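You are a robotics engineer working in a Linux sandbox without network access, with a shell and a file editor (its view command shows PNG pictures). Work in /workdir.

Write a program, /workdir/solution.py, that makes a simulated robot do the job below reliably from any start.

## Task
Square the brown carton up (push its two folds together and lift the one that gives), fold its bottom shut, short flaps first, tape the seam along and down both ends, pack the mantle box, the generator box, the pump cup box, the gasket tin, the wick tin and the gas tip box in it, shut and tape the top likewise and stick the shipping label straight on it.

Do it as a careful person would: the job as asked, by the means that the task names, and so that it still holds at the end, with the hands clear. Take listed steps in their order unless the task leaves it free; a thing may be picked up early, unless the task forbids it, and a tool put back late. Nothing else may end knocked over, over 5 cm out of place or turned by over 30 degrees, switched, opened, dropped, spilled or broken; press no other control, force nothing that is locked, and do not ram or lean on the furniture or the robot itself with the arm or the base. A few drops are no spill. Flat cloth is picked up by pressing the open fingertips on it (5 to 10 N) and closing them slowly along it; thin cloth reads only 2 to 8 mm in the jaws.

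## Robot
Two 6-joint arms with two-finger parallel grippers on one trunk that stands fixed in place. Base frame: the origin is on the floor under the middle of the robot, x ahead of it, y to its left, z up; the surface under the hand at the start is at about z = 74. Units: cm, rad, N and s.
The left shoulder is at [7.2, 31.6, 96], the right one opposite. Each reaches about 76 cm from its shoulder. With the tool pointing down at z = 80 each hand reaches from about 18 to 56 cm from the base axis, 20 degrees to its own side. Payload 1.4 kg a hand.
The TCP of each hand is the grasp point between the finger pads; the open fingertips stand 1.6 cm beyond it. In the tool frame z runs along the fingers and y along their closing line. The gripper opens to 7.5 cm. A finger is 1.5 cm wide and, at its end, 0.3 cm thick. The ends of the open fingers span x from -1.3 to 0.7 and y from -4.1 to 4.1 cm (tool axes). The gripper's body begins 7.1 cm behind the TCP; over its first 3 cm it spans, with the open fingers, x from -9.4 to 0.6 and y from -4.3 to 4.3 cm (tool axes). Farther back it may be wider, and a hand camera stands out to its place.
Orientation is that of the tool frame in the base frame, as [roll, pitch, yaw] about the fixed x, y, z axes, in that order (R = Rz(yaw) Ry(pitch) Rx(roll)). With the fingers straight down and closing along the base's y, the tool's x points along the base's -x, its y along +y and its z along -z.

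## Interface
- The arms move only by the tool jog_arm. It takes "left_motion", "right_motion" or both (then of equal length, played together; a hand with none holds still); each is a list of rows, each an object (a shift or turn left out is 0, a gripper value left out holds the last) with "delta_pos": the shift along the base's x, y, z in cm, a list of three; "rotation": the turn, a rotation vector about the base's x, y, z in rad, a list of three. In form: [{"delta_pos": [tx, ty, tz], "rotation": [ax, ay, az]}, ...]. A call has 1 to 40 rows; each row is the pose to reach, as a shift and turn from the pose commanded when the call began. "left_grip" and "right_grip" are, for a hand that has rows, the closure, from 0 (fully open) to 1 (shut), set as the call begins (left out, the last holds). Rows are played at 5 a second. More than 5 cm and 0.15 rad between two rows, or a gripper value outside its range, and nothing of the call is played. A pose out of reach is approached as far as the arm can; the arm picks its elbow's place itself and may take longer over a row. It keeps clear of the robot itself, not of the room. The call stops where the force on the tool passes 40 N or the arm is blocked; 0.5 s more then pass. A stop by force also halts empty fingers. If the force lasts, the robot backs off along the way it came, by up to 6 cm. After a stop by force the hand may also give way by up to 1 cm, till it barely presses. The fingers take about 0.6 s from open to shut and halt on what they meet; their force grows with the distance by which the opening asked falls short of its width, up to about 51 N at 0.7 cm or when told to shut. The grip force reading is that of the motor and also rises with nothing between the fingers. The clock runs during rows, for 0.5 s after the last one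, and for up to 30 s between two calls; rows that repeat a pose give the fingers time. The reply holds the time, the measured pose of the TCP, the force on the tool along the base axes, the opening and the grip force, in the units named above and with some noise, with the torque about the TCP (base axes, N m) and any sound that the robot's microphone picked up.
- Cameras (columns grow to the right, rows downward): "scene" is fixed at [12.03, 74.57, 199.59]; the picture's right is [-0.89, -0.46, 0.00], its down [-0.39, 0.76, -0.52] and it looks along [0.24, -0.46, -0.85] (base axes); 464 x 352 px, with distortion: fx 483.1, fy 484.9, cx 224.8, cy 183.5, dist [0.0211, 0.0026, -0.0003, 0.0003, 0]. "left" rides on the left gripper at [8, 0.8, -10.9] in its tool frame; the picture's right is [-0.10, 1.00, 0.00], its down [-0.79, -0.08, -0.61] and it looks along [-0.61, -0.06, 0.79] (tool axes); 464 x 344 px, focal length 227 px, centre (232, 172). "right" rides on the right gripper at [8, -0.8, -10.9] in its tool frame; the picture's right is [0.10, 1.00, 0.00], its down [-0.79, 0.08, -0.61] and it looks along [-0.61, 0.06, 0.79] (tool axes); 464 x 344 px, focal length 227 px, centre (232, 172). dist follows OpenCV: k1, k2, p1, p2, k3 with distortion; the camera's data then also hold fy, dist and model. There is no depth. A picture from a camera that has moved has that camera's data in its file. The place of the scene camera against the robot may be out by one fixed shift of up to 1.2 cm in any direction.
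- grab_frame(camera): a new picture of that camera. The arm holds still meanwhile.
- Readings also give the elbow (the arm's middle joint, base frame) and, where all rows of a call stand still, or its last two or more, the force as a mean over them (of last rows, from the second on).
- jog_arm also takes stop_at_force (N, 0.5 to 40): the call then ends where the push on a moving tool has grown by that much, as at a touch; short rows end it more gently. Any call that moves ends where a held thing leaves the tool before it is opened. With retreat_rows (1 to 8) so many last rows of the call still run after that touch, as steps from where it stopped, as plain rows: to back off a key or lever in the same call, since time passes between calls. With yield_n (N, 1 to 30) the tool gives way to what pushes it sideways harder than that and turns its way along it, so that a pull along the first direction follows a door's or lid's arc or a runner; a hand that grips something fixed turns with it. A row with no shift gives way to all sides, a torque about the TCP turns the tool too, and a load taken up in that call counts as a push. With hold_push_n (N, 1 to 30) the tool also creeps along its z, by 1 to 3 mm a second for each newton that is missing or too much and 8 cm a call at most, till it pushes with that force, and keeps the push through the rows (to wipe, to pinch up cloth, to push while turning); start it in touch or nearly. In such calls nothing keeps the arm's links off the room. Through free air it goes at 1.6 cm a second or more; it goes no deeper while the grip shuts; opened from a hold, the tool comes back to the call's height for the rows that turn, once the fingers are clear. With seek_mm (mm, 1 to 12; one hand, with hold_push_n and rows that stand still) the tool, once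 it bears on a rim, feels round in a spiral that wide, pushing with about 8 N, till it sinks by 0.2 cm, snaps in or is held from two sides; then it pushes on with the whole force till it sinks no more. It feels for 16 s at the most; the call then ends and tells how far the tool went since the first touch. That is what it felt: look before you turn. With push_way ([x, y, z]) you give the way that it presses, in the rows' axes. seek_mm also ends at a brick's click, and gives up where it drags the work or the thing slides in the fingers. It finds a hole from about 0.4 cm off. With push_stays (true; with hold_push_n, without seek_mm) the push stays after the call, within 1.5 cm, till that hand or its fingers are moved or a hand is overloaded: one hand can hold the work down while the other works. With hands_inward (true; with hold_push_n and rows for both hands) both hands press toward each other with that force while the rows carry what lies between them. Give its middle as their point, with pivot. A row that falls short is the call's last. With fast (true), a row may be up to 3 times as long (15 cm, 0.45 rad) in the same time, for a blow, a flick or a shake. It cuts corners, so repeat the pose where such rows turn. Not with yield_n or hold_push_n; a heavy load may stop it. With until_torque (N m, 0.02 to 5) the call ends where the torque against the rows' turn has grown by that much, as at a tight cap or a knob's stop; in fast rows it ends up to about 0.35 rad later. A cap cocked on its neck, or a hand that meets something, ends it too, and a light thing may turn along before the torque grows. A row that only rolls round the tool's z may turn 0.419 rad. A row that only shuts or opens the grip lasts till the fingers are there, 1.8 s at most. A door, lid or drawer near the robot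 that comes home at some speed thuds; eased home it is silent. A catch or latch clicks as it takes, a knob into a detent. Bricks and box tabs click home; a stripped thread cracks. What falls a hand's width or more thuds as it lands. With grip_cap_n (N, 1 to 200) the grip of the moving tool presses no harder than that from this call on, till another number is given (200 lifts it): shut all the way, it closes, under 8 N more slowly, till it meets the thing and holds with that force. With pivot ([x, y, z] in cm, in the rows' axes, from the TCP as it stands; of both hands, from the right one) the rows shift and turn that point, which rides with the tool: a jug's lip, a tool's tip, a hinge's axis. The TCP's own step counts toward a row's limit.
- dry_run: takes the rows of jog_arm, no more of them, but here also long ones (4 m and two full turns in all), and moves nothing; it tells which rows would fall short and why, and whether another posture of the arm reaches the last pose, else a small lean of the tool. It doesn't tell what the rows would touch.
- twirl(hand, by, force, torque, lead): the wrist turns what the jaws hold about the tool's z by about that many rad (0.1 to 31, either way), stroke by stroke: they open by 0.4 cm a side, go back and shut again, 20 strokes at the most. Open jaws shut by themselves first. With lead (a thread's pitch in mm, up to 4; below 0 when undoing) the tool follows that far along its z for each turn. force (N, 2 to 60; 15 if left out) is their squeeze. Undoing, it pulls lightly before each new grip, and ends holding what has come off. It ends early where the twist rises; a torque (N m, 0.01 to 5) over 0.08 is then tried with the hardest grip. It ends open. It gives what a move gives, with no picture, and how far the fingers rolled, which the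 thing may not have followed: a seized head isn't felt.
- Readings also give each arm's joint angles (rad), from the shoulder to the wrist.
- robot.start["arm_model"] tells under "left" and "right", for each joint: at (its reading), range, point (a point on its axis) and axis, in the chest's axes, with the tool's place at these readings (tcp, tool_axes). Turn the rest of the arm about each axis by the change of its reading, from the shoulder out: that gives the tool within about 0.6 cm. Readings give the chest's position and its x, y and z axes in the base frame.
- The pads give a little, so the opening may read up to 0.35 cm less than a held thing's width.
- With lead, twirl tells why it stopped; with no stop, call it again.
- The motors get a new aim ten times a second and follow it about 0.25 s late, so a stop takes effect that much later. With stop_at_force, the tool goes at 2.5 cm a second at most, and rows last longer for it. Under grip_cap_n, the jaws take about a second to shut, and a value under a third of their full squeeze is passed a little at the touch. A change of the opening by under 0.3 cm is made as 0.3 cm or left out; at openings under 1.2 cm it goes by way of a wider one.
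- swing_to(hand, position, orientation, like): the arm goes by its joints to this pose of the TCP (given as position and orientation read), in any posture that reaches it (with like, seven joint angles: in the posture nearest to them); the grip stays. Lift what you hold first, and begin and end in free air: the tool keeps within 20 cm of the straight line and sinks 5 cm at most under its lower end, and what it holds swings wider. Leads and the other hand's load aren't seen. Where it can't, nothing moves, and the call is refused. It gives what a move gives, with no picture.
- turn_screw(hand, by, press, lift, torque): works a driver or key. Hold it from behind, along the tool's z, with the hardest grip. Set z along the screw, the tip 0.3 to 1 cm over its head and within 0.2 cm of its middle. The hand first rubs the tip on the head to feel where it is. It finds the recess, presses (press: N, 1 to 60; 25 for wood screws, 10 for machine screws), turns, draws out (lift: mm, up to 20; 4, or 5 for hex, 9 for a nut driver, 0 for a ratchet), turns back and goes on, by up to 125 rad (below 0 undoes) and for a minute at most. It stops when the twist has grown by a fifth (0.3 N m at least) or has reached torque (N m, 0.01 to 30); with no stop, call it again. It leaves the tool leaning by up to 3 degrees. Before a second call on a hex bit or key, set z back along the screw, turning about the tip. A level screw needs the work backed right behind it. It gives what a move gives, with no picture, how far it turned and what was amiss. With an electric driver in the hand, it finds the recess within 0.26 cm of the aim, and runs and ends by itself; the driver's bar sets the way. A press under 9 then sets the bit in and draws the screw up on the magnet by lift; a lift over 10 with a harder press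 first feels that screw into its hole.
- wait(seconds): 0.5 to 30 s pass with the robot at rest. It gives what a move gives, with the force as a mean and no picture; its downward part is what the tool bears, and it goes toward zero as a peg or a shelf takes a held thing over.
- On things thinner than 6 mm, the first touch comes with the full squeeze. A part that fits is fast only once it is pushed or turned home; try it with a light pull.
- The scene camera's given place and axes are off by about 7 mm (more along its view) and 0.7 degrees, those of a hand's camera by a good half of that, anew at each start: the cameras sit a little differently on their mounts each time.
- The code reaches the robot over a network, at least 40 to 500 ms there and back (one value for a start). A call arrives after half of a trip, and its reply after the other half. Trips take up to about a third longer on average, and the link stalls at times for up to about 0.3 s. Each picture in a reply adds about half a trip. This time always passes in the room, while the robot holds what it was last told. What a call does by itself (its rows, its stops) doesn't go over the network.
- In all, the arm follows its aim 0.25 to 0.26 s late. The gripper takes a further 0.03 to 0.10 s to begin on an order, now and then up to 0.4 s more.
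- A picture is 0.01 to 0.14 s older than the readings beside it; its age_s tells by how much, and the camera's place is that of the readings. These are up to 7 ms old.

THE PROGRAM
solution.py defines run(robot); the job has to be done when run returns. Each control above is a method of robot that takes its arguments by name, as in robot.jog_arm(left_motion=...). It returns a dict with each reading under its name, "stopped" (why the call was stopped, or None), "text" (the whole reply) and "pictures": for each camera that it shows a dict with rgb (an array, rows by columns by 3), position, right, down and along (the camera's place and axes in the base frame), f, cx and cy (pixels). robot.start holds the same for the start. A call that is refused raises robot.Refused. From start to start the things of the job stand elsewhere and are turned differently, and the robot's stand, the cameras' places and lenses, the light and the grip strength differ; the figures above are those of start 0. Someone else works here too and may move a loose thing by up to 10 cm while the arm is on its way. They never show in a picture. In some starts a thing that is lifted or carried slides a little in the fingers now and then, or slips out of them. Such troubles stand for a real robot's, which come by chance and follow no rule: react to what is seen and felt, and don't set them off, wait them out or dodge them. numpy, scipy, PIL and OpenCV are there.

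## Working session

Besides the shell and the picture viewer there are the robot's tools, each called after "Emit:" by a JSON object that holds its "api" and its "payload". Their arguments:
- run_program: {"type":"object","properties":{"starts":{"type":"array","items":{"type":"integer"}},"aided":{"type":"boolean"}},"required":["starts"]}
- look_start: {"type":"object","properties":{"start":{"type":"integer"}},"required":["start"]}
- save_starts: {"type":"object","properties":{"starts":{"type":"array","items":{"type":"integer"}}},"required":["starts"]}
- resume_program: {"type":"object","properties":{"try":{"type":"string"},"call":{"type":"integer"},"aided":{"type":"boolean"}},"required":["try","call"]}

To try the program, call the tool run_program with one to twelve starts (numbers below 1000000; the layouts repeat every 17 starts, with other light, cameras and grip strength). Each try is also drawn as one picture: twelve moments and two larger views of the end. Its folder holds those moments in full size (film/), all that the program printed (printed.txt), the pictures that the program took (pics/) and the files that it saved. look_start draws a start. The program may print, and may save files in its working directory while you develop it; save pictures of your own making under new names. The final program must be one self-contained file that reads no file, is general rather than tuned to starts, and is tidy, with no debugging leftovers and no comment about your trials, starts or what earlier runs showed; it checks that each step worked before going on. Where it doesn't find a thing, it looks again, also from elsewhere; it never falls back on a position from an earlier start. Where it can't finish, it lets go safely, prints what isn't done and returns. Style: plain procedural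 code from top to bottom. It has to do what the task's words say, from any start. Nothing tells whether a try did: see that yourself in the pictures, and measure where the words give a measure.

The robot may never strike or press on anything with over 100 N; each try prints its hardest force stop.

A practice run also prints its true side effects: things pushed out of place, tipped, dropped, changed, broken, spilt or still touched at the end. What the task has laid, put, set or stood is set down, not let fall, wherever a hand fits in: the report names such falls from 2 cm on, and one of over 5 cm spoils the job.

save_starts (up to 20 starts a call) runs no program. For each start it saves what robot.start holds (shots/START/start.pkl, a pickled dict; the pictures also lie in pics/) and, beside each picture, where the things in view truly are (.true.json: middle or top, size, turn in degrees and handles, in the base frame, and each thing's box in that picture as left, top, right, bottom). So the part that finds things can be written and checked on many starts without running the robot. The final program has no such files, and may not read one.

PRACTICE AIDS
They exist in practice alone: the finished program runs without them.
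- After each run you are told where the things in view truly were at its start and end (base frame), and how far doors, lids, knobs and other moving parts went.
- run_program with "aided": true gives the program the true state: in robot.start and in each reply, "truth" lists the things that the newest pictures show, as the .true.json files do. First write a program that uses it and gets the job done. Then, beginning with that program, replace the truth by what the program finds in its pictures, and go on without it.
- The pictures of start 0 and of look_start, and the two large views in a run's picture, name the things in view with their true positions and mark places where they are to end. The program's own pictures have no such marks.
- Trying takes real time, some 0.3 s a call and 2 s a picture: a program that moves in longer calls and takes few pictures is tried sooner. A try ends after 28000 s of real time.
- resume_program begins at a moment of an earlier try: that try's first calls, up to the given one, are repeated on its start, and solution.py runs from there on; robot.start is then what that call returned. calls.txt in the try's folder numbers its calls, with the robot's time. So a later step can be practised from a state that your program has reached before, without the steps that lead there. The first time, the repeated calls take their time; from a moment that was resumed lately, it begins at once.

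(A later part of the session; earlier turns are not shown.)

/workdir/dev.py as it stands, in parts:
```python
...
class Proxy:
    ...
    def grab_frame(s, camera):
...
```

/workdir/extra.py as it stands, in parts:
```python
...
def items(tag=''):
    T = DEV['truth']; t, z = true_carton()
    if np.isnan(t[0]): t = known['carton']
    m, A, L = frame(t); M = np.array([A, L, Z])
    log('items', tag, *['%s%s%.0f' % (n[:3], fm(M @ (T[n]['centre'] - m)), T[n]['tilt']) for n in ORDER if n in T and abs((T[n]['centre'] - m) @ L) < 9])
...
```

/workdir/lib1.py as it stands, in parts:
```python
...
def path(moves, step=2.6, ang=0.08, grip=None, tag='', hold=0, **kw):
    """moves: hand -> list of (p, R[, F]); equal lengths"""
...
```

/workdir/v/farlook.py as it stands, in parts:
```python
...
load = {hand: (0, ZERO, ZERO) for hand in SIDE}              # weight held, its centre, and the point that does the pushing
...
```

View /tmp/s301.png

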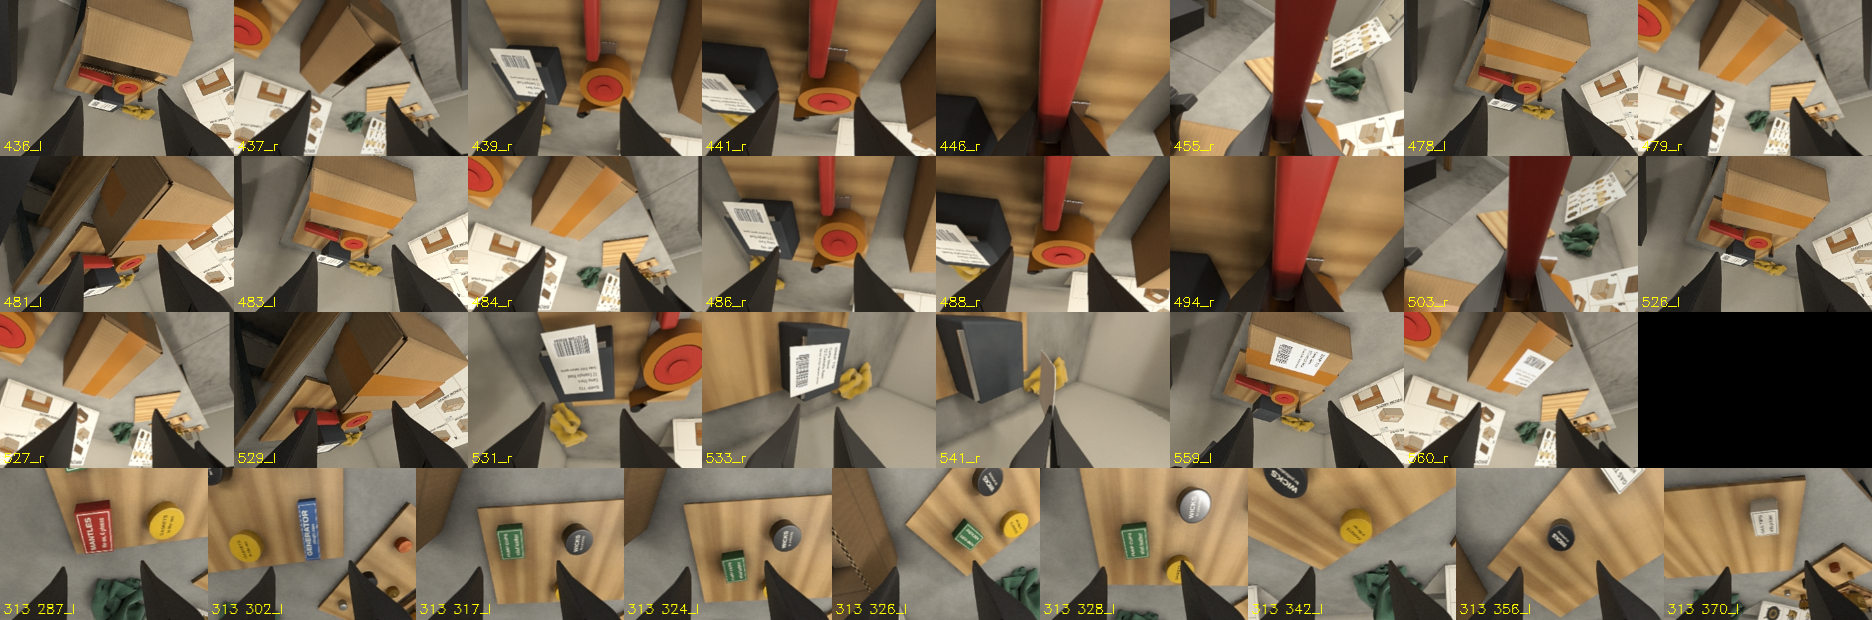

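```bash
cd /workdir && sed -n 125,229p p/p7_fold.py; sed -n 95,190p runs/172_start316/calls.txt | awk '{printf "%s:%s%s ", $1,$2,($4=="grab_frame"?"G":($4=="jog_arm"?"":$4))} END{print ""}'
```

```text
    start, goal = known['carton'], np.r_[place, known['carton'][3:]]
    swing({hand: [clamp(start, 2.5, 11)(hand)] for hand in SIDE}, jaws=dict.fromkeys(SIDE, 6))
    both(clamp(start, 2.5), step=2)
    both(clamp(start), clamp(start, 0, 0, 4), clamp(goal, 0, 0, 4), clamp(goal), step=0.5, angle=0.03, hold=2)
    both(clamp(goal, 2.5), clamp(goal, 2.5, 11))
    known['carton'] = goal
    see_carton()


def fold_far_flap():
    """The left hand bears on the flap's edge and then on its face, while the right backs the near wall."""
    _, ahead, left = frame(known['carton'])

    def pull(angle):
        return np.interp(angle, [30, 50, 70, 90], [0, 2.4, 1.6, 0])

    def finger(angle, up=0, share=1):
        z = unit(np.interp(angle, [0, 40, 90], [0.95, 0.9, 0.35]) * ahead - 0.45 * left - Z)
        R, force = tool(z, left), -share * (np.interp(angle, [0, 10, 30, 60, 90, 110], [7, 8, 6, 4.5, 5.5, 7]) * Z + pull(angle) * ahead)
        if angle <= 40:
            return on_arc(FAR, angle, FLAP) + z + 0.4 * R[:, 1] * np.sign(R[2, 1]) + up * Z, R, force
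        return leaning('left', on_arc(FAR, angle, np.interp(angle, [80, 120], [5.7, 5]), 0.4) + up * Z, R, force)

    swing({'right': [brace('right', NEAR, 3, 11)], 'left': [finger(0, 5, 0)]}, jaws=dict.fromkeys(SIDE, 0))
    move({'right': [brace('right', NEAR, 2.5), brace('right', NEAR)], 'left': [finger(0, 4, 0), finger(0, 3, 0)]}, step=1.3)
    angles = range(0, 121, 10)
    move({'left': [finger(0, 0, 0)] + [finger(angle) for angle in angles],
          'right': [brace('right', NEAR, force=0.8 * pull(angle)) for angle in (0, *angles)]}, step=0.6, hold=2)
    move({'left': [finger(100, 0, 0.4), finger(90, 0, 0), finger(80, 4, 0), finger(60, 9, 0)],
          'right': [brace('right', NEAR, gap, up) for gap, up in ((1, 0), (2, 0), (4, 5), (4, 11))]}, step=1.5)


def fold_flap(side):
    """One hand pushes the flap over while the other backs the opposite wall."""
    long = side != NEAR
    hand, other = ('left', 'right') if side == LEFT else ('right', 'left')
    crease, out = hinge(side)
    if long:                       # a level finger keeps its hold on the flap, so that the carton cannot tip
        way, camera = direction(-76 * SIDE[hand]), 0.6 * X - Z
        strokes = [(-0.5, 5, 82, 1, 0), (0.8, 5, 82, 7.5, 3.5), (2.5, 4.9, 80, 7, 4), (4, 4.3, 68, 4.5, 4.5), (4.9, 2.6, 52, 1.5, 5.5),
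                   (5.2, -0.4, 36, 0, 6.5)]
    else:
        way, camera = unit(0.4 * Y - out), out
        strokes = [(-0.5, 6.2, 57, 1, 0), (0.8, 6.2, 57, 5.5, 0.3), (2.8, 5.5, 54, 5, 1.3), (4.3, 4.4, 50, 3.4, 2.6),
                   (5, 2.6, 45, 1.1, 4.1), (5.2, 0.4, 38, 0, 4.9)]

    def finger(inward, up, pitch, push=0, press=0):
        return leaning(hand, crease - inward * out + up * Z, tool(tilted(way, pitch), camera), -push * out - press * Z)

    def backing(gap, up=0, push=0):
        return brace(other, side ^ 1, gap, up, 0.9 * push)

    swing({hand: [finger(-4, 11, 55)], other: [backing(2.5, 11)]}, jaws={hand: 0, other: 6 if long else 0})
    move({hand: [finger(-3, *strokes[0][1:3])], other: [backing(2.5)]}, step=2)
    move({hand: [finger(*stroke) for stroke in strokes],
          other: [backing(gap, 0, stroke[3]) for stroke, gap in zip(strokes, (0, 0, 0, 0, 1, 2))]}, step=0.6, angle=0.05, hold=2)
    move({hand: [finger(5, 2, 40), finger(2.5, 5.5, 45), finger(-1, 11, 45)], other: [backing(2.5, up) for up in (0, 2, 11)]}, step=1.5)


def crease_flap(side):
    """Pinch a folded short flap against its own wall, so that it springs back no higher than level."""
    crease, out = hinge(side)
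    left = frame(known['carton'])[2]

    def jaws(depth, inward, force=0):
        p, R, _ = leaning('right', crease - 3.6 * left - depth * Z, tool(-Z - 0.06 * left, -left))
        slant = max(depth, 0) * (R[:, 2] @ out) / -R[2, 2]
        return p + (0.7 * slant - inward) * out, R, -force * Z

    swing({'right': [jaws(-11, 1.3)], 'left': [parked('left')]}, jaws={'right': 5.2})
    go('right', jaws(-5, 1.3))
    for depth, inward, opening in ((-1.2, 1.3, 5.2), (-1.2, 1.1, 6.4), (2.4, 1.1, 6.4), (2.4, 1.1, 4.4), (4.9, 1.2, 4.4), (4.9, 0.8, 2)):
        go('right', jaws(depth, inward, 2.5), jaws=opening, step=0.6, hold=2)
    for depth, opening in ((4.6, 4.6), (3.4, 5.6), (1.8, 6.6), (-2, OPEN)):
        go('right', aim['right'][:2], jaws(depth, 1.3), jaws=opening, step=0.4)
    go('right', jaws(-11, 1.3))


def fold_flaps():
    """Short flaps first. Each step is chosen from how the flaps are seen to stand."""
    for _ in range(24):
        angles = known['carton'][4:]
        untouched = max(angles[LEFT], angles[RIGHT]) < 20
        creased = min(angles[FAR], angles[NEAR]) >= 74
        wanted = taping_place() - (1.1, 0, 0.5) if creased else folding_place()      # the long flaps push it on a little
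        if untouched and off_place(wanted, (1.2, 1.5, 3) if creased else (3, 3, 9)):
            carry_to(wanted)
            continue
        for side, least, expected, work in ((FAR, 40, 70, lambda _: fold_far_flap()), (NEAR, 35, 50, fold_flap),
                                            (NEAR, 74 * untouched, 88, crease_flap), (FAR, 74 * untouched, 88, crease_flap),
                                            (LEFT, 38, 50, fold_flap), (RIGHT, 38, 50, fold_flap)):
            if angles[side] < least:
                work(side)
                see_flap(side, expected)
                break
        else:
            return
        if side == LEFT and known['carton'][4 + LEFT] < 20:                         # it has jammed on a short flap
            crease_flap(FAR)
            see_carton()
            crease_flap(NEAR)
            see_carton()
    raise Trouble('the flaps do not fold')


95:219.6 96:220.8 97:224.5 98:224.6G 99:224.8G 100:238.4 101:241.5 102:250.2 103:253.6 104:257.3 105:257.4G 106:257.5G 107:270.4 108:270.5G 109:270.6G 110:287.5 111:290.6 112:299.2 113:302.7 114:306.3 115:306.4G 116:306.6G 117:319.4 118:319.5G 119:319.7G 120:337.1 121:340.1 122:348.8 123:352.3 124:355.9 125:356.1G 126:356.2G 127:369.2 128:369.4G 129:369.5G 130:386.8 131:389.9 132:398.6 133:402.0 134:405.6 135:405.7G 136:405.9G 137:418.8 138:418.9G 139:419.0G 140:435.4 141:438.0 142:440.2 143:443.0 144:444.5 145:445.8 146:449.4 147:449.5G 148:449.7G 149:453.8 150:457.1 151:466.3 152:469.9 153:473.6 154:473.7G 155:473.9G 156:474.8swing_to 157:488.5 158:490.9 159:492.9 160:495.0 161:496.5 162:497.7 163:501.3 164:501.4G 165:501.6G 166:506.0 167:509.0 168:517.7 169:521.2 170:524.9 171:525.0G 172:525.2G 173:529.5 174:531.4 175:537.3 176:540.3 177:544.0 178:544.1G 179:544.2G 180:548.5 181:549.7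 182:552.1 183:553.3 184:555.8 185:557.2 186:559.2 187:560.4 188:561.9 189:563.7 190:565.7 
```

```bash
cd /workdir && cat > solution.py <<'EOF'
def run(robot):
    for camera in ('left', 'right'):
        for thing in robot.grab_frame(camera=camera)['truth']:
            if 'carton' in str(thing.get('name')):
                print({k: v for k, v in thing.items() if k in ('name', 'middle', 'turn', 'turned_to', 'angle')})
        break
EOF
sed -n 66,99p runs/172_start316/calls.txt | awk '{printf "%s:%s%s ", $1,$2,($4=="grab_frame"?"G":($4=="jog_arm"?"":$4))} END{print ""}'
```

```text
66:139.2G 67:139.4G 68:143.7 69:146.3 70:150.0 71:153.2 72:156.3 73:157.5 74:161.5 75:163.8 76:165.9 77:167.5 78:169.2 79:170.6 80:178.4 81:184.9 82:187.3 83:196.1 84:197.7 85:200.0 86:201.6 87:202.8 88:206.5 89:206.6G 90:206.7G 91:211.0 92:213.4 93:215.5 94:218.2 95:219.6 96:220.8 97:224.5 98:224.6G 99:224.8G 
```

Emit:
{"api": "resume_program", "payload": {"try": "172_start316", "call": 99, "aided": true}}

```text
start 316: the program ran to its end; ended at 225 s after 1 calls; force stops 0; side effects: none; picture: runs/173_start316/film.png
truly, at the start (base frame, cm): brown carton middle [45.4, -5.9, 74.2], turned -86.0 degrees; mantle box middle [56.6, 14.4, 76.7], turned -172.0 degrees; brown carton inside top [40.9, -6.2, 81.8], turned -86.0 degrees; generator box middle [52.3, 35.4, 76.4], turned -172.0 degrees; pump cup box middle [46.3, 12.5, 76.6], turned -168.0 degrees; gasket tin middle [55.2, 24.8, 76.4], turned -172.0 degrees; wick tin middle [44.4, 22.8, 76.8], turned -168.0 degrees; gas tip box middle [41.4, 33.5, 76.5], turned -167.0 degrees; shipping label middle [52.6, -56.0, 82.7], turned -89.0 degrees; brown carton left bottom flap middle [36.7, -3.0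, 74.8], turned to 0.0 degrees (shut 90.0, open 0.0); brown carton front bottom flap middle [36.5, -6.5, 74.2], turned to 0.0 degrees (shut 90.0, open 0.0); order board middle [49.7, 24.3, 74.6], turned -170.0 degrees; brown carton back bottom flap middle [37.5, -21.5, 75.1], turned to 0.0 degrees (shut 90.0, open 0.0); brown carton left wall middle [45.2, -2.4, 74.8], turned to 2.0 degrees (shut 90.0, open 0.0); brown carton back wall middle [46.4, -20.9, 75.1], turned to 178.0 degrees (shut 90.0, open 0.0); brown carton left top flap middle [53.6, -1.9, 74.8], turned to 0.0 degrees (shut 90.0, open 0.0)
truly, at the end (base frame, cm): brown carton middle [48.9, 5.0, 86.6], turned -176.0 degrees; mantle box middle [56.6, 14.4, 76.7], turned -172.0 degrees; brown carton inside top [49.5, -2.7, 91.1], turned -176.0 degrees; generator box middle [52.3, 35.4, 76.4], turned -172.0 degrees; wick tin middle [44.4, 22.8, 76.8], turned -168.0 degrees; gas tip box middle [41.4, 33.5, 76.5], turned -167.0 degrees; shipping label middle [52.6, -56.0, 82.7], turned -89.0 degrees; brown carton front bottom flap middle [48.9, 5.0, 95.5], turned to 0.1 degrees (shut 90.0, open 0.0); brown carton right bottom flap middle [36.0, -3.2, 95.1], turned to -1.0 degrees (shut 90.0, open 0.0); brown carton back bottom flap middle [45.5, -10.1, 95.5], turned to -2.7 degrees (shut 90.0, open 0.0); brown carton right wall middle [36.0, -3.2, 86.6], turned to 72.3 degrees (shut 90.0, open 0.0); brown carton left bottom flap middle [58.3, -1.7, 95.1], turned to 0.1 degrees (shut 90.0, open 0.0); brown carton back wall middle [45.4, -10.0, 86.6], turned to 107.7 degrees (shut 90.0, open 0.0); brown carton left wall middle [58.3, -1.7, 86.6], turned to 72.3 degrees (shut 90.0, open 0.0); brown carton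 right top flap middle [36.1, -3.2, 78.2], turned to 1.1 degrees (shut 90.0, open 0.0); brown carton front top flap middle [48.9, 4.9, 77.8], turned to 0.8 degrees (shut 90.0, open 0.0)
truly, parts that move: brown carton left bottom flap turns from 90 (shut) to 0 (open) degrees: 0 at the start, 0 to 0.1 on the way, 0.1 at the end; brown carton front bottom flap turns from 90 (shut) to 0 (open) degrees: 0 at the start, 0 to 0.2 on the way, 0.1 at the end; brown carton back bottom flap turns from 90 (shut) to 0 (open) degrees: 0 at the start, -11.4 to 0 on the way, -2.7 at the end; brown carton left wall turns from 90 (shut) to 0 (open) degrees: 2 at the start, 2 to 135 on the way, 72.3 at the end; brown carton back wall turns from 90 (shut) to 0 (open) degrees: 178 at the start, 45 to 178 on the way, 107.7 at the end; brown carton left top flap turns from 90 (shut) to 0 (open) degrees: 0 at the start, -1.5 to 0 on the way, -0.4 at the end; brown carton back top flap turns from 90 (shut) to 0 (open) degrees: 0 at the start, -1.2 to 0 on the way, -0.5 at the end; brown carton front top flap turns from 90 (shut) to 0 (open) degrees: 0 at the start, 0 to 2 on the way, 0.8 at the end
{'name': 'brown carton'}
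{'name': 'brown carton inside'}
{'name': 'brown carton front bottom flap'}
{'name': 'brown carton right bottom flap'}
{'name': 'brown carton back bottom flap'}
{'name': 'brown carton right wall'}
{'name': 'brown carton left bottom flap'}
{'name': 'brown carton back wall'}
{'name': 'brown carton left wall'}
```

```bash
cd /workdir && cp v/final_164.py solution.py
```

```text
(no output)
```

```bash
cd /workdir && cat off.py; sed -n '/^def stand_up/,$p' p/p6_job.py | head -60; sed -n '/^def fit(/,/^def within/p' p/p4_fit.py; sed -n '/^def open_carton/,/^$/p' p/p5_things.py p/p4_fit.py; sed -n '/^def see_dropped/,/^def push_lying/p' p/p6_job.py
```

```text
"""offline access to a run"""
import glob,pickle,cv2,numpy as np,json,os
np.set_printoptions(precision=2,suppress=True,linewidth=170)
def source(): return ''.join(open(f).read() for f in sorted(glob.glob('/workdir/p/p*.py'))+['/workdir/v/effort.py'])
def folder(s): return glob.glob('/workdir/runs/11[234]_start%d'%s)[0]
KEYS=('joint_error','base_error','mount_error','white')
def restore(g,run,stage='survey',keys=KEYS+('known',)):
    st=pickle.load(open(run+'/states.pkl','rb'))[stage]
    for a in keys: g[a].update(st[a])
def looks(g,run,stage=None):
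    L=[l for l in pickle.load(open(run+'/dev.pkl','rb'))['looks'] if stage in (None,l['stage'])]
    V=[dict(g['make_view'](l['hand'],dict(l['cam'],rgb=cv2.imdecode(l['png'],1)),l['w']>7),n=l['n'],truth=l['truth'],stage=l['stage']) for l in L if l['hand']!='scene']
    return V,{k:o for l in L for k,o in l['truth'].items()}
def surveyed(g,s,again=False):
    """views of survey s under the present calibration code (cached)"""
    f='/workdir/v/cal_%d.pkl'%s
    if again or not os.path.exists(f):
        for h in g['SIDE']:
            g['joint_error'][h]=np.zeros(6); g['mount_error'][h]=np.zeros(6); g['base_error'][h]=np.zeros(3); g['white'][h]=np.zeros(2); g['command'][h]=(np.zeros(3),np.eye(3))
        V,T=looks(g,folder(s)); keep=g['pose']; g['pose']=lambda h:(); g['calibrate'](V); g['pose']=keep; g['balance'](V)
        pickle.dump({k:g[k] for k in KEYS},open(f,'wb'))
    for k,v in pickle.load(open(f,'rb')).items(): g[k].update(v)
    return looks(g,folder(s))
def fm(v,d=1): return '['+' '.join('%.*f'%(d,x) for x in np.ravel(v))+']'
def stand_up():
    for _ in range(7):
        if grips('right'):
            if hang_up():
                break
            p, R = pose('right')
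            place = vec(p[0], p[1], heading(-R[:, 0]) - 93)
            withdraw('right')
        place = see_dropped(place)
        if place is None:
            break
        if place[0] < 43 or abs(place[2]) > 25:
            place = push_lying(place)
        else:
            grip_lying(place)
    else:
        raise Trouble('the carton keeps slipping from the fingers')
    see_carton((2, 2, 4, 10, 4, 4, 4, 6))


def fit(model, x, spread, views, colour, rounds=16):
    """Fit a model, which maps parameters to corners and faces, to the views. Gives the parameters and their support."""
    x, scatter, random = np.array(x, float), np.diag(np.square(spread)), np.random.default_rng(0)
    prior = x.copy()
    corners, faces = model(x)
    spots = spots_along(corners, sorted({tuple(sorted(pair)) for face in faces for pair in zip(face, face[1:] + face[:1])}), 220)
    for blur in np.repeat([5, 3, 1.7, 0.8], rounds // 4):
        tries = np.vstack([x, random.multivariate_normal(x, scatter, 50 + 25 * len(x))])
        scores = support(np.array([model(one)[0] for one in tries]), faces, spots, views, colour, blur)
        scores -= 0.004 * (((tries - prior) / spread) ** 2).sum(1)
        best = tries[np.argsort(-scores)[:len(tries) // 10]]
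        scatter = 0.3 * scatter + 0.7 * (best - x).T @ (best - x) / len(best)
        x = best.mean(0)
    return x, scores.max()


def best_fit(model, starts, spread, views, colour, rounds=16):
    return max((fit(model, x, spread, views, colour, rounds) for x in starts), key=lambda found: found[1])


def prism(outline, low, high):
    """Corners and faces of an upright solid."""
    n = len(outline)
    sides = [[k, (k + 1) % n, n + (k + 1) % n, n + k] for k in range(n)]
    return np.vstack([outline + high * Z, outline + low * Z]), [list(range(n))] + (sides if low < high else [])


def rectangle(length, breadth):
    return np.array([[1, 1, 0], [-1, 1, 0], [-1, -1, 0], [1, -1, 0]]) * vec(length, breadth, 0) / 2


def circle(diameter):
    return np.array([[cos(angle), sin(angle), 0] for angle in range(0, 360, 24)]) * diameter / 2


def joined(*solids):
    starts = np.cumsum([0] + [len(corners) for corners, _ in solids])
    return (np.vstack([corners for corners, _ in solids]),
            [[start + k for k in face] for start, (_, faces) in zip(starts, solids) for face in faces])


def placed(solid):
    """The model of a rigid thing, whose parameters are its x, y, heading and, if given, a change of height."""
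    return lambda x: (solid[0] @ turn(Z, x[2]).T + vec(x[0], x[1], sum(x[3:])), solid[1])


CELL = 0.4
GRID = np.dstack(np.meshgrid(np.arange(14, 90, CELL), np.arange(-76, 76, CELL), [0], indexing='ij'))


def overhead(views, colour, height):
    """How well each cell of the grid has the colour, supposing that it lies at the height."""
    total, weight = 0, 0.05
    points = GRID + height * Z
    for view in views:
        pixels, sight = project(view['camera'], points), view['camera'][0] - points
        steep = sample(view['free'], pixels) * (sight[..., 2] / np.linalg.norm(sight, axis=2)) ** 4
        total, weight = total + steep * sample(colour_map(view, colour), pixels), weight + steep
    return (total / weight).astype(np.float32)


def likeliest(plan, outline, headings, allowed=1, rim=1.6):
    """Where and how turned an outline or a solid covers most of a plan, and least around it: x, y and heading."""
    corners, faces = outline if isinstance(outline, tuple) else prism(outline, 0, 0)
    reach = math.ceil((np.linalg.norm(level(corners), axis=1).max() + rim) / CELL) + 2
    best = []
    for angle in headings:
        inner = np.zeros((2 * reach + 1,) * 2, np.uint8)
        cells = (corners @ turn(Z, angle).T)[:, 1::-1] / CELL + reach
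        for face in faces:
            cv2.fillPoly(inner, [cells[face].round().astype(np.int32)], 1)
        around = (cv2.distanceTransform(1 - inner, cv2.DIST_L2, 3) < rim / CELL) & (inner == 0)
        response = cv2.filter2D(plan, -1, inner / inner.sum() - around / around.sum(), borderType=cv2.BORDER_CONSTANT) * allowed
        best.append((*GRID.reshape(-1, 3)[response.argmax(), :2], angle, response.max()))
    return np.array(max(best, key=lambda one: one[3]))
def open_carton(rim, shut=False):
    """The model of a standing carton: its x, y, heading and shear, and how far its far, near, left and right flaps are folded."""
    def model(x):
        ahead, left = direction(x[2]), direction(x[2] + 90 + x[3])
        corners, faces = prism(vec(x[0], x[1], 0) + rectangle(22.6, 15.6)[:, :2] @ (ahead, left), TABLE, rim)
        flaps = []
        for (i, j), angle, drop in zip(((3, 0), (1, 2), (0, 1), (2, 3)), x[4:], (CARD, CARD, 0, 0)):
            along = unit(corners[j] - corners[i])
            inward = cross(Z, along)
            a, b = corners[[i, j]] + 0.15 * inward - drop * Z + np.outer((0.3 + drop, -0.3 - drop), along)
            reach = FLAP * (Z * cos(angle) + inward * sin(angle))
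            flaps.append((np.array([a, b, b + reach, a + reach]), [[0, 1, 2, 3]]))
        return joined((corners, faces[1:]), *flaps[2 * shut:])
    return model

def see_dropped(guess):
    """Look how the dropped carton has come to rest. Gives its place if it lies on its side."""
    middle, ahead, _ = frame(guess, 88)
    views = watch(middle, SIDE, vec(-15, 24, 30)) + watch(middle, SIDE, vec(-4, 27, 32))
    spots = [(middle + along * ahead)[:2] for along in (-10, -4, 2, 8)]
    standing = best_fit(open_carton(BOTTOM_UP), [np.r_[spot, guess[2] + 90, -10, 0, 0, 0, 0] for spot in spots],
                        (3, 3, 10, 10, 1, 1, 1, 1), views, 'tan', 20)
    lying = best_fit(lying_carton, [np.r_[spot, guess[2], -10] for spot in spots], (3, 3, 10, 12), views, 'tan', 20)
    known['carton'] = standing[0]
    return lying[0] if lying[1] > max(standing[1], 0.2) else None


def push_lying(place):
```

```bash
cd /workdir && cat build.py; cat p/p3_views.py | sed -n 14,41p; sed -n '/^def survey/,/^def /p' p/p6_job.py; ls runs/173_start316 runs/172_start316; ls *.py | tr '\n' ' '
```

```text
"""python3 build.py [final | run_folder last_stage_done] [stop_stage] -> solution.py"""
import sys,pickle,base64,os,glob,py_compile
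src='\n\n\n'.join(open(f).read().strip('\n') for f in sorted(glob.glob('p/p*.py')))+'\n'; a=sys.argv[1:]; blob=None
if a!=['final']:
    if a and a[0].startswith('runs'):
        st=pickle.load(open(a[0]+'/states.pkl','rb'))[a[1]]; a=a[2:]
        blob=base64.b64encode(pickle.dumps(st)).decode(); print('resume call',st['n'])
    src+='\nBLOB=%r\nSTOP=%r\nEXTRA=%r\n'%(blob,a[0] if a else None,open('extra.py').read())+open('dev.py').read()
open('solution.py','w').write(src); py_compile.compile('solution.py',doraise=True)


def make_view(hand, picture, jaws_open=True):
    """A picture with the joint readings that it was taken at and a mask of what the hand leaves free."""
    place, axes = MOUNT[hand]
    R = np.array([picture[key] for key in ('right', 'down', 'along')]).T @ axes.T
    q = inverse(hand, np.array(picture['position']) - R @ place + base_error[hand], R)
    rgb = np.asarray(picture['rgb'], np.uint8)
    free = np.ones(rgb.shape[:2], np.uint8)
    cv2.fillPoly(free, [OWN_HAND], 0)
    if not jaws_open:
        free[125:, 100:364] = 0
    view = {'hand': hand, 'q': q + give(own_weight(hand, q)), 'rgb': rgb, 'free': free}
    view['camera'] = camera_pose(view)
    return view


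def mounted(hand):
    """The camera's place and axes in the tool's."""
    return MOUNT[hand][0] + mount_error[hand][:3], MOUNT[hand][1] @ rotation(mount_error[hand][3:])


def camera_pose(view):
    p, R = forward(view['hand'], view['q'] + joint_error[view['hand']])[:2]
    place, axes = mounted(view['hand'])
    return p + R @ place, R @ axes


def survey():
    """Look round with both hands, calibrate the arms on these views and find everything; if need be, again from elsewhere."""
    views = []
    for change in (0, 0.1, -0.1):
        for q in SURVEY:
            swing({hand: [forward(hand, q + change * vec(0.5, -0.5, 0, -0.5, 1, -2))[:2]] for hand in SIDE},
                  jaws=dict.fromkeys(SIDE, OPEN), hold=3)
            views = views[-31:] + [look(hand) for hand in SIDE]
        try:
            calibrate(views)
            balance(views)
            return take_stock(views)
        except Trouble as trouble:
            last_trouble = trouble
    raise last_trouble


def take_stock(views):
runs/172_start316:
calls.txt
film
film.png
pics
printed.txt
solution.py

runs/173_start316:
calls.txt
film
film.png
pics
printed.txt
solution.py
an1.py an10.py an11.py an12.py an13.py an14.py an15.py an16.py an17.py an18.py an19.py an2.py an20.py an21.py an22.py an23.py an24.py an25.py an26.py an27.py an28.py an29.py an3.py an30.py an31.py an32.py an33.py an34.py an35.py an36.py an37.py an38.py an39.py an4.py an40.py an41.py an42.py an43.py an44.py an45.py an46.py an5.py an6.py an7.py an8.py an9.py build.py c0.py c1.py c2.py c3.py c4.py c5.py col.py cset.py d1.py dev.py e1.py e10.py e11.py e12.py e13.py e14.py e15.py e16.py e17.py e2.py e20.py e3.py e4.py e5.py e6.py e7.py e8.py e9.py e_1.py e_2.py e_3.py extra.py fake.py fake_extra.py farcrop.py itemlooks.py j_cal.py job.py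 job_a.py job_b.py kin.py lay.py lays.py lg.py lib0.py lib1.py lib2.py lint.py mk.py mkinspect.py mont.py mosaic.py off.py ov.py pic.py rows.py seq.py solution.py sub.py t.py t2.py t_gun.py t_su.py t_su2.py tabs.py verify.py warp.py 
```

```bash
cd /workdir && sed -n '/^def adopt/,$p' p/p3_views.py; sed -n '/^def hang_up/,/^def lying_carton/p' p/p6_job.py | head -50; sed -n '1,/^def fit(/p' p/p4_fit.py; cat runs/172_start316/pics/112_left.json | head -c 500
```

```text
def adopt(errors):
    """Set the errors of both arms. The readings are true, or nearly so, at one mark on the table."""
    for hand, values in zip(SIDE, errors.reshape(2, -1)):
        joint_error[hand], mount_error[hand], base_error[hand] = values[:6], values[6:12], ZERO
        mark = MARK * (1, SIDE[hand], 1)
        q = inverse(hand, mark, tool(-Z, -X))
        base_error[hand] = mark + values[12:] - forward(hand, q + values[:6] + give(own_weight(hand, q)))[0]


def calibrate(views):
    """Find the errors of the joints' readings and of the cameras' mounts from how the views agree."""
    pairs = match(views)
    if len(pairs[0]) < 200:
        raise Trouble('the pictures show too little to calibrate the arms')
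    ends = {hand: finger_ends([view for view in views if view['hand'] == hand]) for hand in SIDE}

    def misses(errors):
        adopt(errors)
        tips = [project(mounted(hand), FINGER_ENDS) - ends[hand] for hand in SIDE]
        return np.r_[epipolar([camera_pose(view) for view in views], pairs), np.tile(np.ravel(tips), 40) / 2]

    spread = np.tile(np.r_[np.radians([0.3, 0.3, 0.3, 2, 1.7, 2]), [0.25] * 3, [0.004] * 3, [0.2] * 3], 2)
    errors, before = np.zeros(len(spread)), dict(base_error)
    for scale in (20, 14, 10, 6, 4, 3, 2, 1.5, 1, 1):
        errors = improve(misses, errors, 0, spread, scale, 0.08)
    agreed = np.median(np.abs(misses(errors))) < 1.5
    for hand in SIDE:
        command[hand] = (command[hand][0] + base_error[hand] - before[hand], command[hand][1])
        aim[hand] = pose(hand) + (ZERO,)
    for view in views:
        view['camera'] = camera_pose(view)
    if not agreed:
        raise Trouble('the views do not agree')
def hang_up():
    """Hang the squared carton from its flap, turn it lengthwise and set it down bottom up. Tells whether it stayed in the fingers."""
    def held(pitch, yaw):
        return turn(Z, -yaw) @ turn(Y, pitch) @ on_flap(X, Y, 0)

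    def over_table(y, z, R):       # as far from the table's edge as the arm reaches
        options = [(vec(x, y, z), R) for x in np.arange(min(known['sheet'] - 19, 47), 30, -0.5)]
        return max(options, key=lambda option: min(margin('right', *option), 0.06))

    known['carton'], known['rim'] = np.r_[folding_place(), 0, 0, 0, 0, -5], BOTTOM_UP
    middle, ahead, left = frame(known['carton'], 99.2)
    p, end, R = aim['right'][0], middle + ahead - 8.4 * left, held(96, 90 - known['carton'][2])
    way = [over_table(y, z, held(pitch, yaw)) for y, z, pitch, yaw in ((p[1], 105.5, 55, 0), (middle[1], 106, 67, 0),
           (middle[1] - 2, 105, 77, 20), (middle[1] - 5.5, 104, 87, 45), (end[1], 103.5, 95, 75))]
    if not go('right', (p + 7 * Z, held(25, 0)), *way, (end + 3 * Z, lean('right', end + 3 * Z, R, 0.04)), step=1.5, angle=0.07):
        return False
    go('right', (end, R), step=0.5, hold=2)
    grip('right', 3)
    go('right', (end + vec(-3, 0, 6), turn(Y, -10) @ R))
    return True


def see_dropped(guess):
    """Look how the dropped carton has come to rest. Gives its place if it lies on its side."""
    middle, ahead, _ = frame(guess, 88)
    views = watch(middle, SIDE, vec(-15, 24, 30)) + watch(middle, SIDE, vec(-4, 27, 32))
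    spots = [(middle + along * ahead)[:2] for along in (-10, -4, 2, 8)]
    standing = best_fit(open_carton(BOTTOM_UP), [np.r_[spot, guess[2] + 90, -10, 0, 0, 0, 0] for spot in spots],
                        (3, 3, 10, 10, 1, 1, 1, 1), views, 'tan', 20)
    lying = best_fit(lying_carton, [np.r_[spot, guess[2], -10] for spot in spots], (3, 3, 10, 12), views, 'tan', 20)
    known['carton'] = standing[0]
    return lying[0] if lying[1] > max(standing[1], 0.2) else None


def push_lying(place):
    """Push the lying carton away by the edge of its upper flap, so that a hand can get behind it. Gives its new place."""
    def fingers(where, back=0, up=0):
        near_end, ahead = lying_carton(where)[0][[1, 2, 5, 6]], direction(where[2])
        return leaning('right', level(near_end.mean(0)) + (near_end[0, 2] - 2 + up) * Z - back * ahead, tool(tilted(ahead, 15), -ahead))

    goal = vec(min(48, known['sheet'] - 16), place[1], 0, place[3])
    swing({'right': [fingers(place, 3, 9)], 'left': [parked('left')]}, jaws={'right': OPEN})
    go('right', fingers(place, 3), fingers(place, 1), fingers(goal, 1), fingers(goal, 4), fingers(goal, 4, 9), step=0.8)
    return goal


def grip_lying(place):
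    """Take the lying carton by its upper flap again."""
    _, ahead, left = frame(place)
    for aside, pitch in itertools.product((1.5, 4, 7), (12, 16, 22, 30)):


# ---------------------------------------------------------------- finding things

HUES = {'tan': (57, 24, 0.16), 'red': (5, 24, 0.25), 'blue': (-125, 45, 0.13), 'green': (135, 35, 0.14),
        'yellow': (81, 11, 0.55), 'orange': (60, 20, 0.62)}          # hue, its tolerance, least saturation


def ramp(values, middle, span):
    return np.clip((values - middle) / span + 0.5, 0, 1)


def tones(view):
    return np.log(cv2.GaussianBlur(view['rgb'].astype(np.float32), (0, 0), 0.7) + 8)


def balance(views):
    """Take each camera's colour cast from the greys that fill most of its pictures."""
    for hand in SIDE:
        chroma = -np.diff(np.vstack([tones(view)[view['free'] > 0][::11] for view in views if view['hand'] == hand]))
        for radius in (0.25, 0.15, 0.1, 0.08, 0.08):
            white[hand] = np.median(chroma[np.linalg.norm(chroma - white[hand], axis=1) < radius], axis=0)


def colour_map(view, colour):
    """How well each pixel has the colour, from 0 to 1."""
    if view.get('map for') != colour:
        tone = tones(view)
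        a, b = np.moveaxis(-np.diff(tone) - white[view['hand']].astype(np.float32), 2, 0)
        saturation = np.hypot(a, b)
        if colour in HUES:
            hue, tolerance, least = HUES[colour]
            off = np.abs(wrapped(np.degrees(np.arctan2(b, a)) - hue))
            likeness = ramp(saturation, least, 0.6 * least) * ramp(-off, -tolerance, 0.6 * tolerance)
        else:
            wood = tone[..., 1][colour_map(view, 'tan') * view['free'] > 0.5]
            light = tone[..., 1] - (np.percentile(wood, 65) if len(wood) > 500 else np.median(tone[..., 1]))
            shade = {'white': ramp(light, 0.22, 0.15), 'black': ramp(-light, 0.4, 0.3), 'plain': 1}[colour]
            likeness = ramp(-saturation, -0.16, 0.1) * shade
        view['map'], view['map for'] = likeness, colour
    return view['map']


def edge_maps(view, colour, blur):
    """The slope of the colour's map, and the strength of any edges by twice their direction."""
    if 'edges' not in view:
        tone = tones(view)
        planes = np.dstack([tone.mean(2), -1.5 * np.diff(tone)])
        dx, dy = (cv2.Sobel(planes, -1, i, 1 - i, scale=1 / 8) for i in (1, 0))
        doubled = np.dstack([(dx * dx - dy * dy).sum(2), 2 * (dx * dy).sum(2)])
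        size = np.linalg.norm(doubled, axis=2, keepdims=True) ** 0.5
        view['edges'] = doubled / (size + 0.01) / (size + 0.07)
    if view.get('maps for') != (colour, blur):
        slopes = [cv2.Sobel(colour_map(view, colour), -1, i, 1 - i, scale=1 / 8) for i in (1, 0)]
        maps = np.dstack(slopes + [0.35 * view['edges']]) * view['free'][..., None]
        view['maps'], view['maps for'] = cv2.GaussianBlur(maps, (0, 0), blur) * np.float32(2.5 * math.hypot(blur, 1)), (colour, blur)
    return view['maps']


def covered(rays, corners, faces, before=1e6):
    """Which rays meet one of the faces before so many of their lengths; all as seen from the camera."""
    hidden = np.zeros(len(rays), bool)
    for face in faces:
        v = corners[face]
        sides = np.cross(v, np.roll(v, -1, 0))
        normal = sides.sum(0)
        depth = normal @ v[0]
        hidden |= (rays @ sides.T * depth > 0).all(1) & (abs(depth) < before * np.abs(rays @ normal) + 1e-9)
    return hidden


def spots_along(corners, edges, count):
    """About so many points on the edges: for each its two corners, and how far it lies from the first to the second."""
    lengths = [np.linalg.norm(corners[i] - corners[j]) for i, j in edges]
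    spots = [(i, j, (k + 0.5) / n) for (i, j), length in zip(edges, lengths)
             for n in [math.ceil(count * length / sum(lengths))] for k in range(n)]
    return [np.array(column) for column in zip(*spots)]


def support(shapes, faces, spots, views, colour, blur):
    """How well the views bear out the edges of each of some like shapes, which is about 1 at best."""
    first, second, part = spots
    along = shapes[:, second] - shapes[:, first]
    points = shapes[:, first] + along * part[:, None]
    scores, count = np.zeros(len(shapes)), len(part) / 8
    for view in views:
        place = view['camera'][0]
        rays, corners = points[0] - place, shapes[0] - place
        seen = (sample(view['free'], project(view['camera'], points[:1]))[0] > 0) & ~covered(rays, corners, faces, 0.985)
        if seen.sum() < 5:
            continue
        across = np.cross(along[0, seen], rays[seen])
        across *= 0.008 * np.linalg.norm(rays[seen], axis=1, keepdims=True) / np.linalg.norm(across, axis=1, keepdims=True)
        inward = 1.0 * covered(rays[seen] + across, corners, faces) - covered(rays[seen] - across, corners, faces)
        pixels = project(view['camera'], points[:, seen])
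        tangent = project(view['camera'], points[:, seen] + 0.01 * along[:, seen]) - pixels
        dx, dy = np.moveaxis(tangent / (np.linalg.norm(tangent, axis=2, keepdims=True) + 1e-9), 2, 0)
        maps = np.moveaxis(sample(edge_maps(view, colour, blur), pixels), 2, 0)
        scores += (inward * (maps[0] * dy - maps[1] * dx) + maps[2] * (dy * dy - dx * dx) - 2 * maps[3] * dx * dy).sum(1) / 2
        count += seen.sum()
    return scores / count


def fit(model, x, spread, views, colour, rounds=16):
{"position": [28.8, 21.2, 117.31], "right": [0.7829, 0.6126, -0.1087], "down": [0.3, -0.2187, 0.9285], "along": [0.545, -0.7595, -0.355], "f": 227.2, "cx": 232.0, "cy": 172.0, "age_s": 0.03}
```

```bash
cd /workdir && cat > offf.py <<'EOF'
"""offline access to a final (log-free) run"""
import glob,json,os,pickle,cv2,numpy as np
np.set_printoptions(precision=1,suppress=True,linewidth=170)
def load_code(path=None):
    g={}; exec(open(path).read() if path else ''.join(open(f).read() for f in sorted(glob.glob('/workdir/p/p*.py'))),g); return g
def files(run): return sorted(glob.glob(run+'/pics/*_[lr]*.json'),key=lambda f:int(f.split('/')[-1].split('_')[0]))
def num(f): return int(f.split('/')[-1].split('_')[0])
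def view(g,f):
    hand='left' if 'left' in f.split('/')[-1] else 'right'
    return g['make_view'](hand,dict(json.load(open(f)),rgb=cv2.imread(f[:-4]+'png')[...,::-1].copy()))
KEYS=('joint_error','base_error','mount_error','white')
def calib(g,run):
    c='/workdir/v/calf_%s.pkl'%run.split('/')[-1]
    if not os.path.exists(c):
        for h in g['SIDE']:
            g['joint_error'][h]=np.zeros(6); g['mount_error'][h]=np.zeros(6); g['base_error'][h]=np.zeros(3); g['white'][h]=np.zeros(2); g['command'][h]=(np.zeros(3),np.eye(3))
        fs=[f for f in files(run) if num(f)>2][:2*len(g['SURVEY'])]
        V=[view(g,f) for f in fs]; keep=g['pose']; g['pose']=lambda h:(); g['calibrate'](V); g['pose']=keep; g['balance'](V)
        pickle.dump({k:g[k] for k in KEYS},open(c,'wb'))
    for k,v in pickle.load(open(c,'rb')).items(): g[k].update(v)
EOF
python3 - <<'EOF'
from offf import *
g=load_code(); run='runs/172_start316'; print([f.split('/')[-1][:5] for f in files(run)][:34], len(g['SURVEY']))
calib(g,run)
model=g['open_carton'](91.65)
for a in (112,122,131,144,157,168,182,190,201):
    V=[view(g,f) for f in files(run) if num(f) in (a,a+1)]
    for sh in (0,-18,18):
        x,s=g['fit'](model,np.r_[46,-1.5,6,sh,0,0,0,-3],(2,2,4,10,4,4,4,6),V,'tan',24); print(a,sh,x,round(s,3))
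EOF
```

```text
['000_l', '000_r', '002_l', '003_r', '006_l', '007_r', '009_l', '010_r', '013_l', '014_r', '016_l', '018_r', '020_l', '021_r', '024_l', '025_r', '027_l', '028_r', '031_l', '032_r', '034_l', '035_r', '038_l', '039_r', '041_l', '042_r', '045_l', '046_r', '056_l', '057_r', '072_l', '073_r', '082_l', '083_r'] 12
112 0 [50.  -2.8  4.3 -3.3 -0.4 -0.6  0.3 -5.4] 0.258
112 -18 [50.  -2.8  4.3 -3.4 -0.6 -0.5  0.2 -5.9] 0.249
112 18 [50.  -2.8  4.2 -3.2 -0.5 -0.4  0.1 -5.4] 0.241
122 0 [ 47.   -2.9   4.9 -17.1   0.2  -1.1   0.3  -4.7] 0.235
122 -18 [ 47.   -2.9   4.9 -17.1   0.3  -1.1   0.6  -4.7] 0.247
122 18 [ 47.   -2.9   4.9 -17.    0.5  -1.1   0.4  -4.6] 0.197
131 0 [ 47.8  -2.5   3.  -18.7  -0.2  -0.9   3.2  -3.6] 0.228
131 -18 [ 47.8  -2.5   3.  -18.7  -0.1  -1.1   3.3  -3.7] 0.241
131 18 [44.6 -2.3  3.3  5.3 -2.4  0.5  5.8 -3.5] 0.162
144 0 [ 48.6  -2.4   1.  -19.4  -0.5  -0.9   3.7  -3.4] 0.217
144 -18 [ 48.6  -2.4   1.1 -19.5  -0.7  -0.8   3.6  -3.6] 0.232
144 18 [45.2 -2.   1.3  6.4 -3.4  0.2  4.7 -4.4] 0.158
157 0 [ 49.2  -2.4  -0.8 -19.6  -0.5  -1.4   3.9  -3.9] 0.211
157 -18 [ 49.2  -2.4  -0.8 -19.7  -0.6  -1.4   3.7  -3.9] 0.226
157 18 [45.1 -2.  -0.4 12.  -2.7  0.1  5.  -4.3] 0.161
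168 0 [45.9 -1.8 -0.9 13.1  1.   0.3  3.5 -4.8] 0.125
168 -18 [ 50.5  -1.9  -5.7 -20.4   0.8   3.1   3.4  -4.2] 0.181
168 18 [45.8 -1.6 -2.7 14.9 -0.5  0.6  4.2 -1.8] 0.131
182 0 [ 47.1  -2.3   7.5 -13.2  -0.1  -0.7   0.6  -5.8] 0.243
182 -18 [ 47.1  -2.3   7.5 -13.2  -0.1  -0.6   0.6  -5.7] 0.249
182 18 [ 47.1  -2.3   7.3 -12.9   0.1  -0.4   1.   -5.7] 0.212
190 0 [42.3 -2.5 14.3 -8.  -0.2  0.   1.1 -4.8] 0.195
190 -18 [42.3 -2.5 14.4 -7.9 -0.2 -0.3  1.2 -4.8] 0.201
190 18 [42.3 -2.5 14.  -7.4 -0.   0.4  0.9 -5.4] 0.173
201 0 [44.7 -2.8  7.3 -5.4 -0.3 -0.  -0.7 -4.7] 0.24
201 -18 [44.7 -2.8  7.4 -5.4 -0.2  0.  -0.6 -4.7] 0.236
201 18 [44.7 -2.8  7.3 -5.3 -0.3 -0.  -0.7 -4.6] 0.219
```

```bash
cd /workdir && cat > an47.py <<'EOF'
from offf import *
import sys
g=load_code()
for run in sys.argv[1:]:
    calib(g,run); model=g['open_carton'](91.65); fs=files(run); out=[]
    pairs=[(a,b) for a,b in zip(fs,fs[1:]) if 'left' in a and 'right' in b and num(a)>70 and json.load(open(a))['position'][2]>112]
    for a,b in pairs[:4]:
        V=[view(g,a),view(g,b)]
        x,s=g['best_fit'](model,[np.r_[xx,yy,6,-5,0,0,0,-4] for xx,yy in ((42,-5),(47,-2))],(2,2,4,10,2,2,2,4),V,'tan',24)
        r=[g['fit'](model,np.r_[x[:3],0,0,0,0,-4],(1.2,1.2,4,sp,4,4,5,5),V,'tan',24)[0][3] for sp in (1,3,7)]
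        out.append('%d: x%.1f sh%.1f (%.1f %.1f %.1f) s%.2f'%(num(a),x[0],x[3],*r,s))
    print(run[-3:],' | '.join(out[:3]),flush=True)
EOF
(OMP_NUM_THREADS=1 python3 an47.py runs/164_start* runs/165_start30[67] > /tmp/a1.txt &  OMP_NUM_THREADS=1 python3 an47.py runs/165_start30[89] runs/165_start31* runs/172_start* > /tmp/a2.txt; wait); cat /tmp/a1.txt /tmp/a2.txt
```

```text
300 87: x44.6 sh-8.0 (-1.6 -6.3 -7.6) s0.22 | 97: x41.3 sh-1.6 (-0.7 -1.5 -1.7) s0.23 | 106: x42.3 sh-3.8 (-1.7 -3.7 -3.9) s0.22
301 90: x45.5 sh-11.0 (-0.8 -9.8 -11.0) s0.23 | 101: x41.9 sh-2.7 (-1.4 -2.1 -2.6) s0.26 | 109: x42.8 sh-4.3 (-1.9 -3.9 -4.3) s0.22
302 86: x45.3 sh-6.6 (-2.3 -5.2 -6.7) s0.22 | 97: x41.9 sh-2.3 (-0.9 -2.2 -2.5) s0.23 | 105: x43.0 sh-3.6 (-1.2 -3.2 -3.8) s0.21
303 87: x44.5 sh-8.6 (-1.8 -7.1 -8.5) s0.23 | 98: x41.3 sh-2.3 (-0.9 -2.1 -2.4) s0.26 | 106: x42.3 sh-4.7 (-2.0 -4.4 -4.8) s0.24
304 86: x46.3 sh-10.1 (-1.7 -9.7 -10.2) s0.23 | 97: x43.0 sh-2.3 (-0.8 -2.1 -2.3) s0.26 | 105: x44.1 sh-3.6 (-1.8 -3.5 -3.8) s0.23
305 87: x43.5 sh-6.3 (-1.9 -4.6 -5.6) s0.21 | 98: x41.2 sh-0.1 (-0.0 -0.0 -0.0) s0.26 | 106: x42.2 sh-3.2 (-1.5 -3.0 -3.0) s0.22
306 89: x44.4 sh-6.7 (-2.3 -4.7 -7.0) s0.23 | 100: x41.2 sh-1.4 (-0.7 -1.2 -1.2) s0.24 | 108: x42.0 sh-3.9 (-1.9 -3.7 -3.7) s0.23
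307 78: x49.7 sh-7.4 (-1.9 -6.4 -6.8) s0.23 | 89: x46.4 sh-0.8 (-0.4 -0.8 -0.9) s0.25 | 98: x47.2 sh-4.1 (-2.0 -3.9 -4.1) s0.22
308 87: x46.9 sh-5.1 (-2.0 -4.3 -5.1) s0.23 | 97: x42.6 sh-2.0 (-0.7 -1.2 -1.9) s0.26 | 106: x44.0 sh-2.0 (-1.1 -1.9 -2.1) s0.23
309 87: x44.7 sh-6.0 (-1.9 -5.7 -5.9) s0.23 | 98: x41.2 sh-1.7 (-0.9 -1.5 -1.5) s0.27 | 106: x42.0 sh-3.3 (-1.9 -3.2 -3.4) s0.25
310 91: x43.1 sh-5.4 (-1.3 -4.7 -5.5) s0.22 | 102: x41.3 sh-1.3 (-0.2 -0.8 -0.8) s0.24 | 110: x42.1 sh-3.1 (-0.7 -2.4 -3.1) s0.21
311 87: x42.7 sh-6.5 (-0.9 -6.2 -6.4) s0.22 | 97: x41.4 sh-2.2 (-0.6 -2.1 -2.6) s0.24 | 106: x42.7 sh-4.5 (-1.1 -4.1 -4.2) s0.22
312 88: x42.7 sh-5.8 (-1.5 -4.9 -5.7) s0.22 | 99: x41.5 sh-0.8 (-0.3 -0.7 -1.1) s0.25 | 107: x42.4 sh-3.6 (-1.5 -3.4 -3.5) s0.22
313 126: x43.6 sh-4.4 (-1.7 -3.2 -4.1) s0.23 | 137: x41.3 sh-0.4 (-0.2 -0.4 -0.4) s0.27 | 145: x42.1 sh-3.0 (-1.4 -2.6 -2.7) s0.22
314 87: x43.3 sh-6.6 (-2.2 -4.5 -6.3) s0.22 | 97: x41.2 sh-1.0 (-0.2 -0.9 -1.1) s0.24 | 106: x41.9 sh-3.3 (-1.2 -3.6 -3.6) s0.21
315 88: x45.1 sh-11.0 (-1.2 -9.7 -10.7) s0.24 | 99: x41.1 sh-1.2 (-0.6 -1.2 -1.4) s0.28 | 107: x42.3 sh-2.3 (-1.3 -2.1 -2.2) s0.23
316 112: x50.0 sh-3.2 (-2.1 -2.9 -3.2) s0.27 | 122: x47.0 sh-17.0 (-0.3 -16.2 -17.0) s0.24 | 131: x47.8 sh-18.7 (0.4 -17.4 -18.6) s0.23
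```

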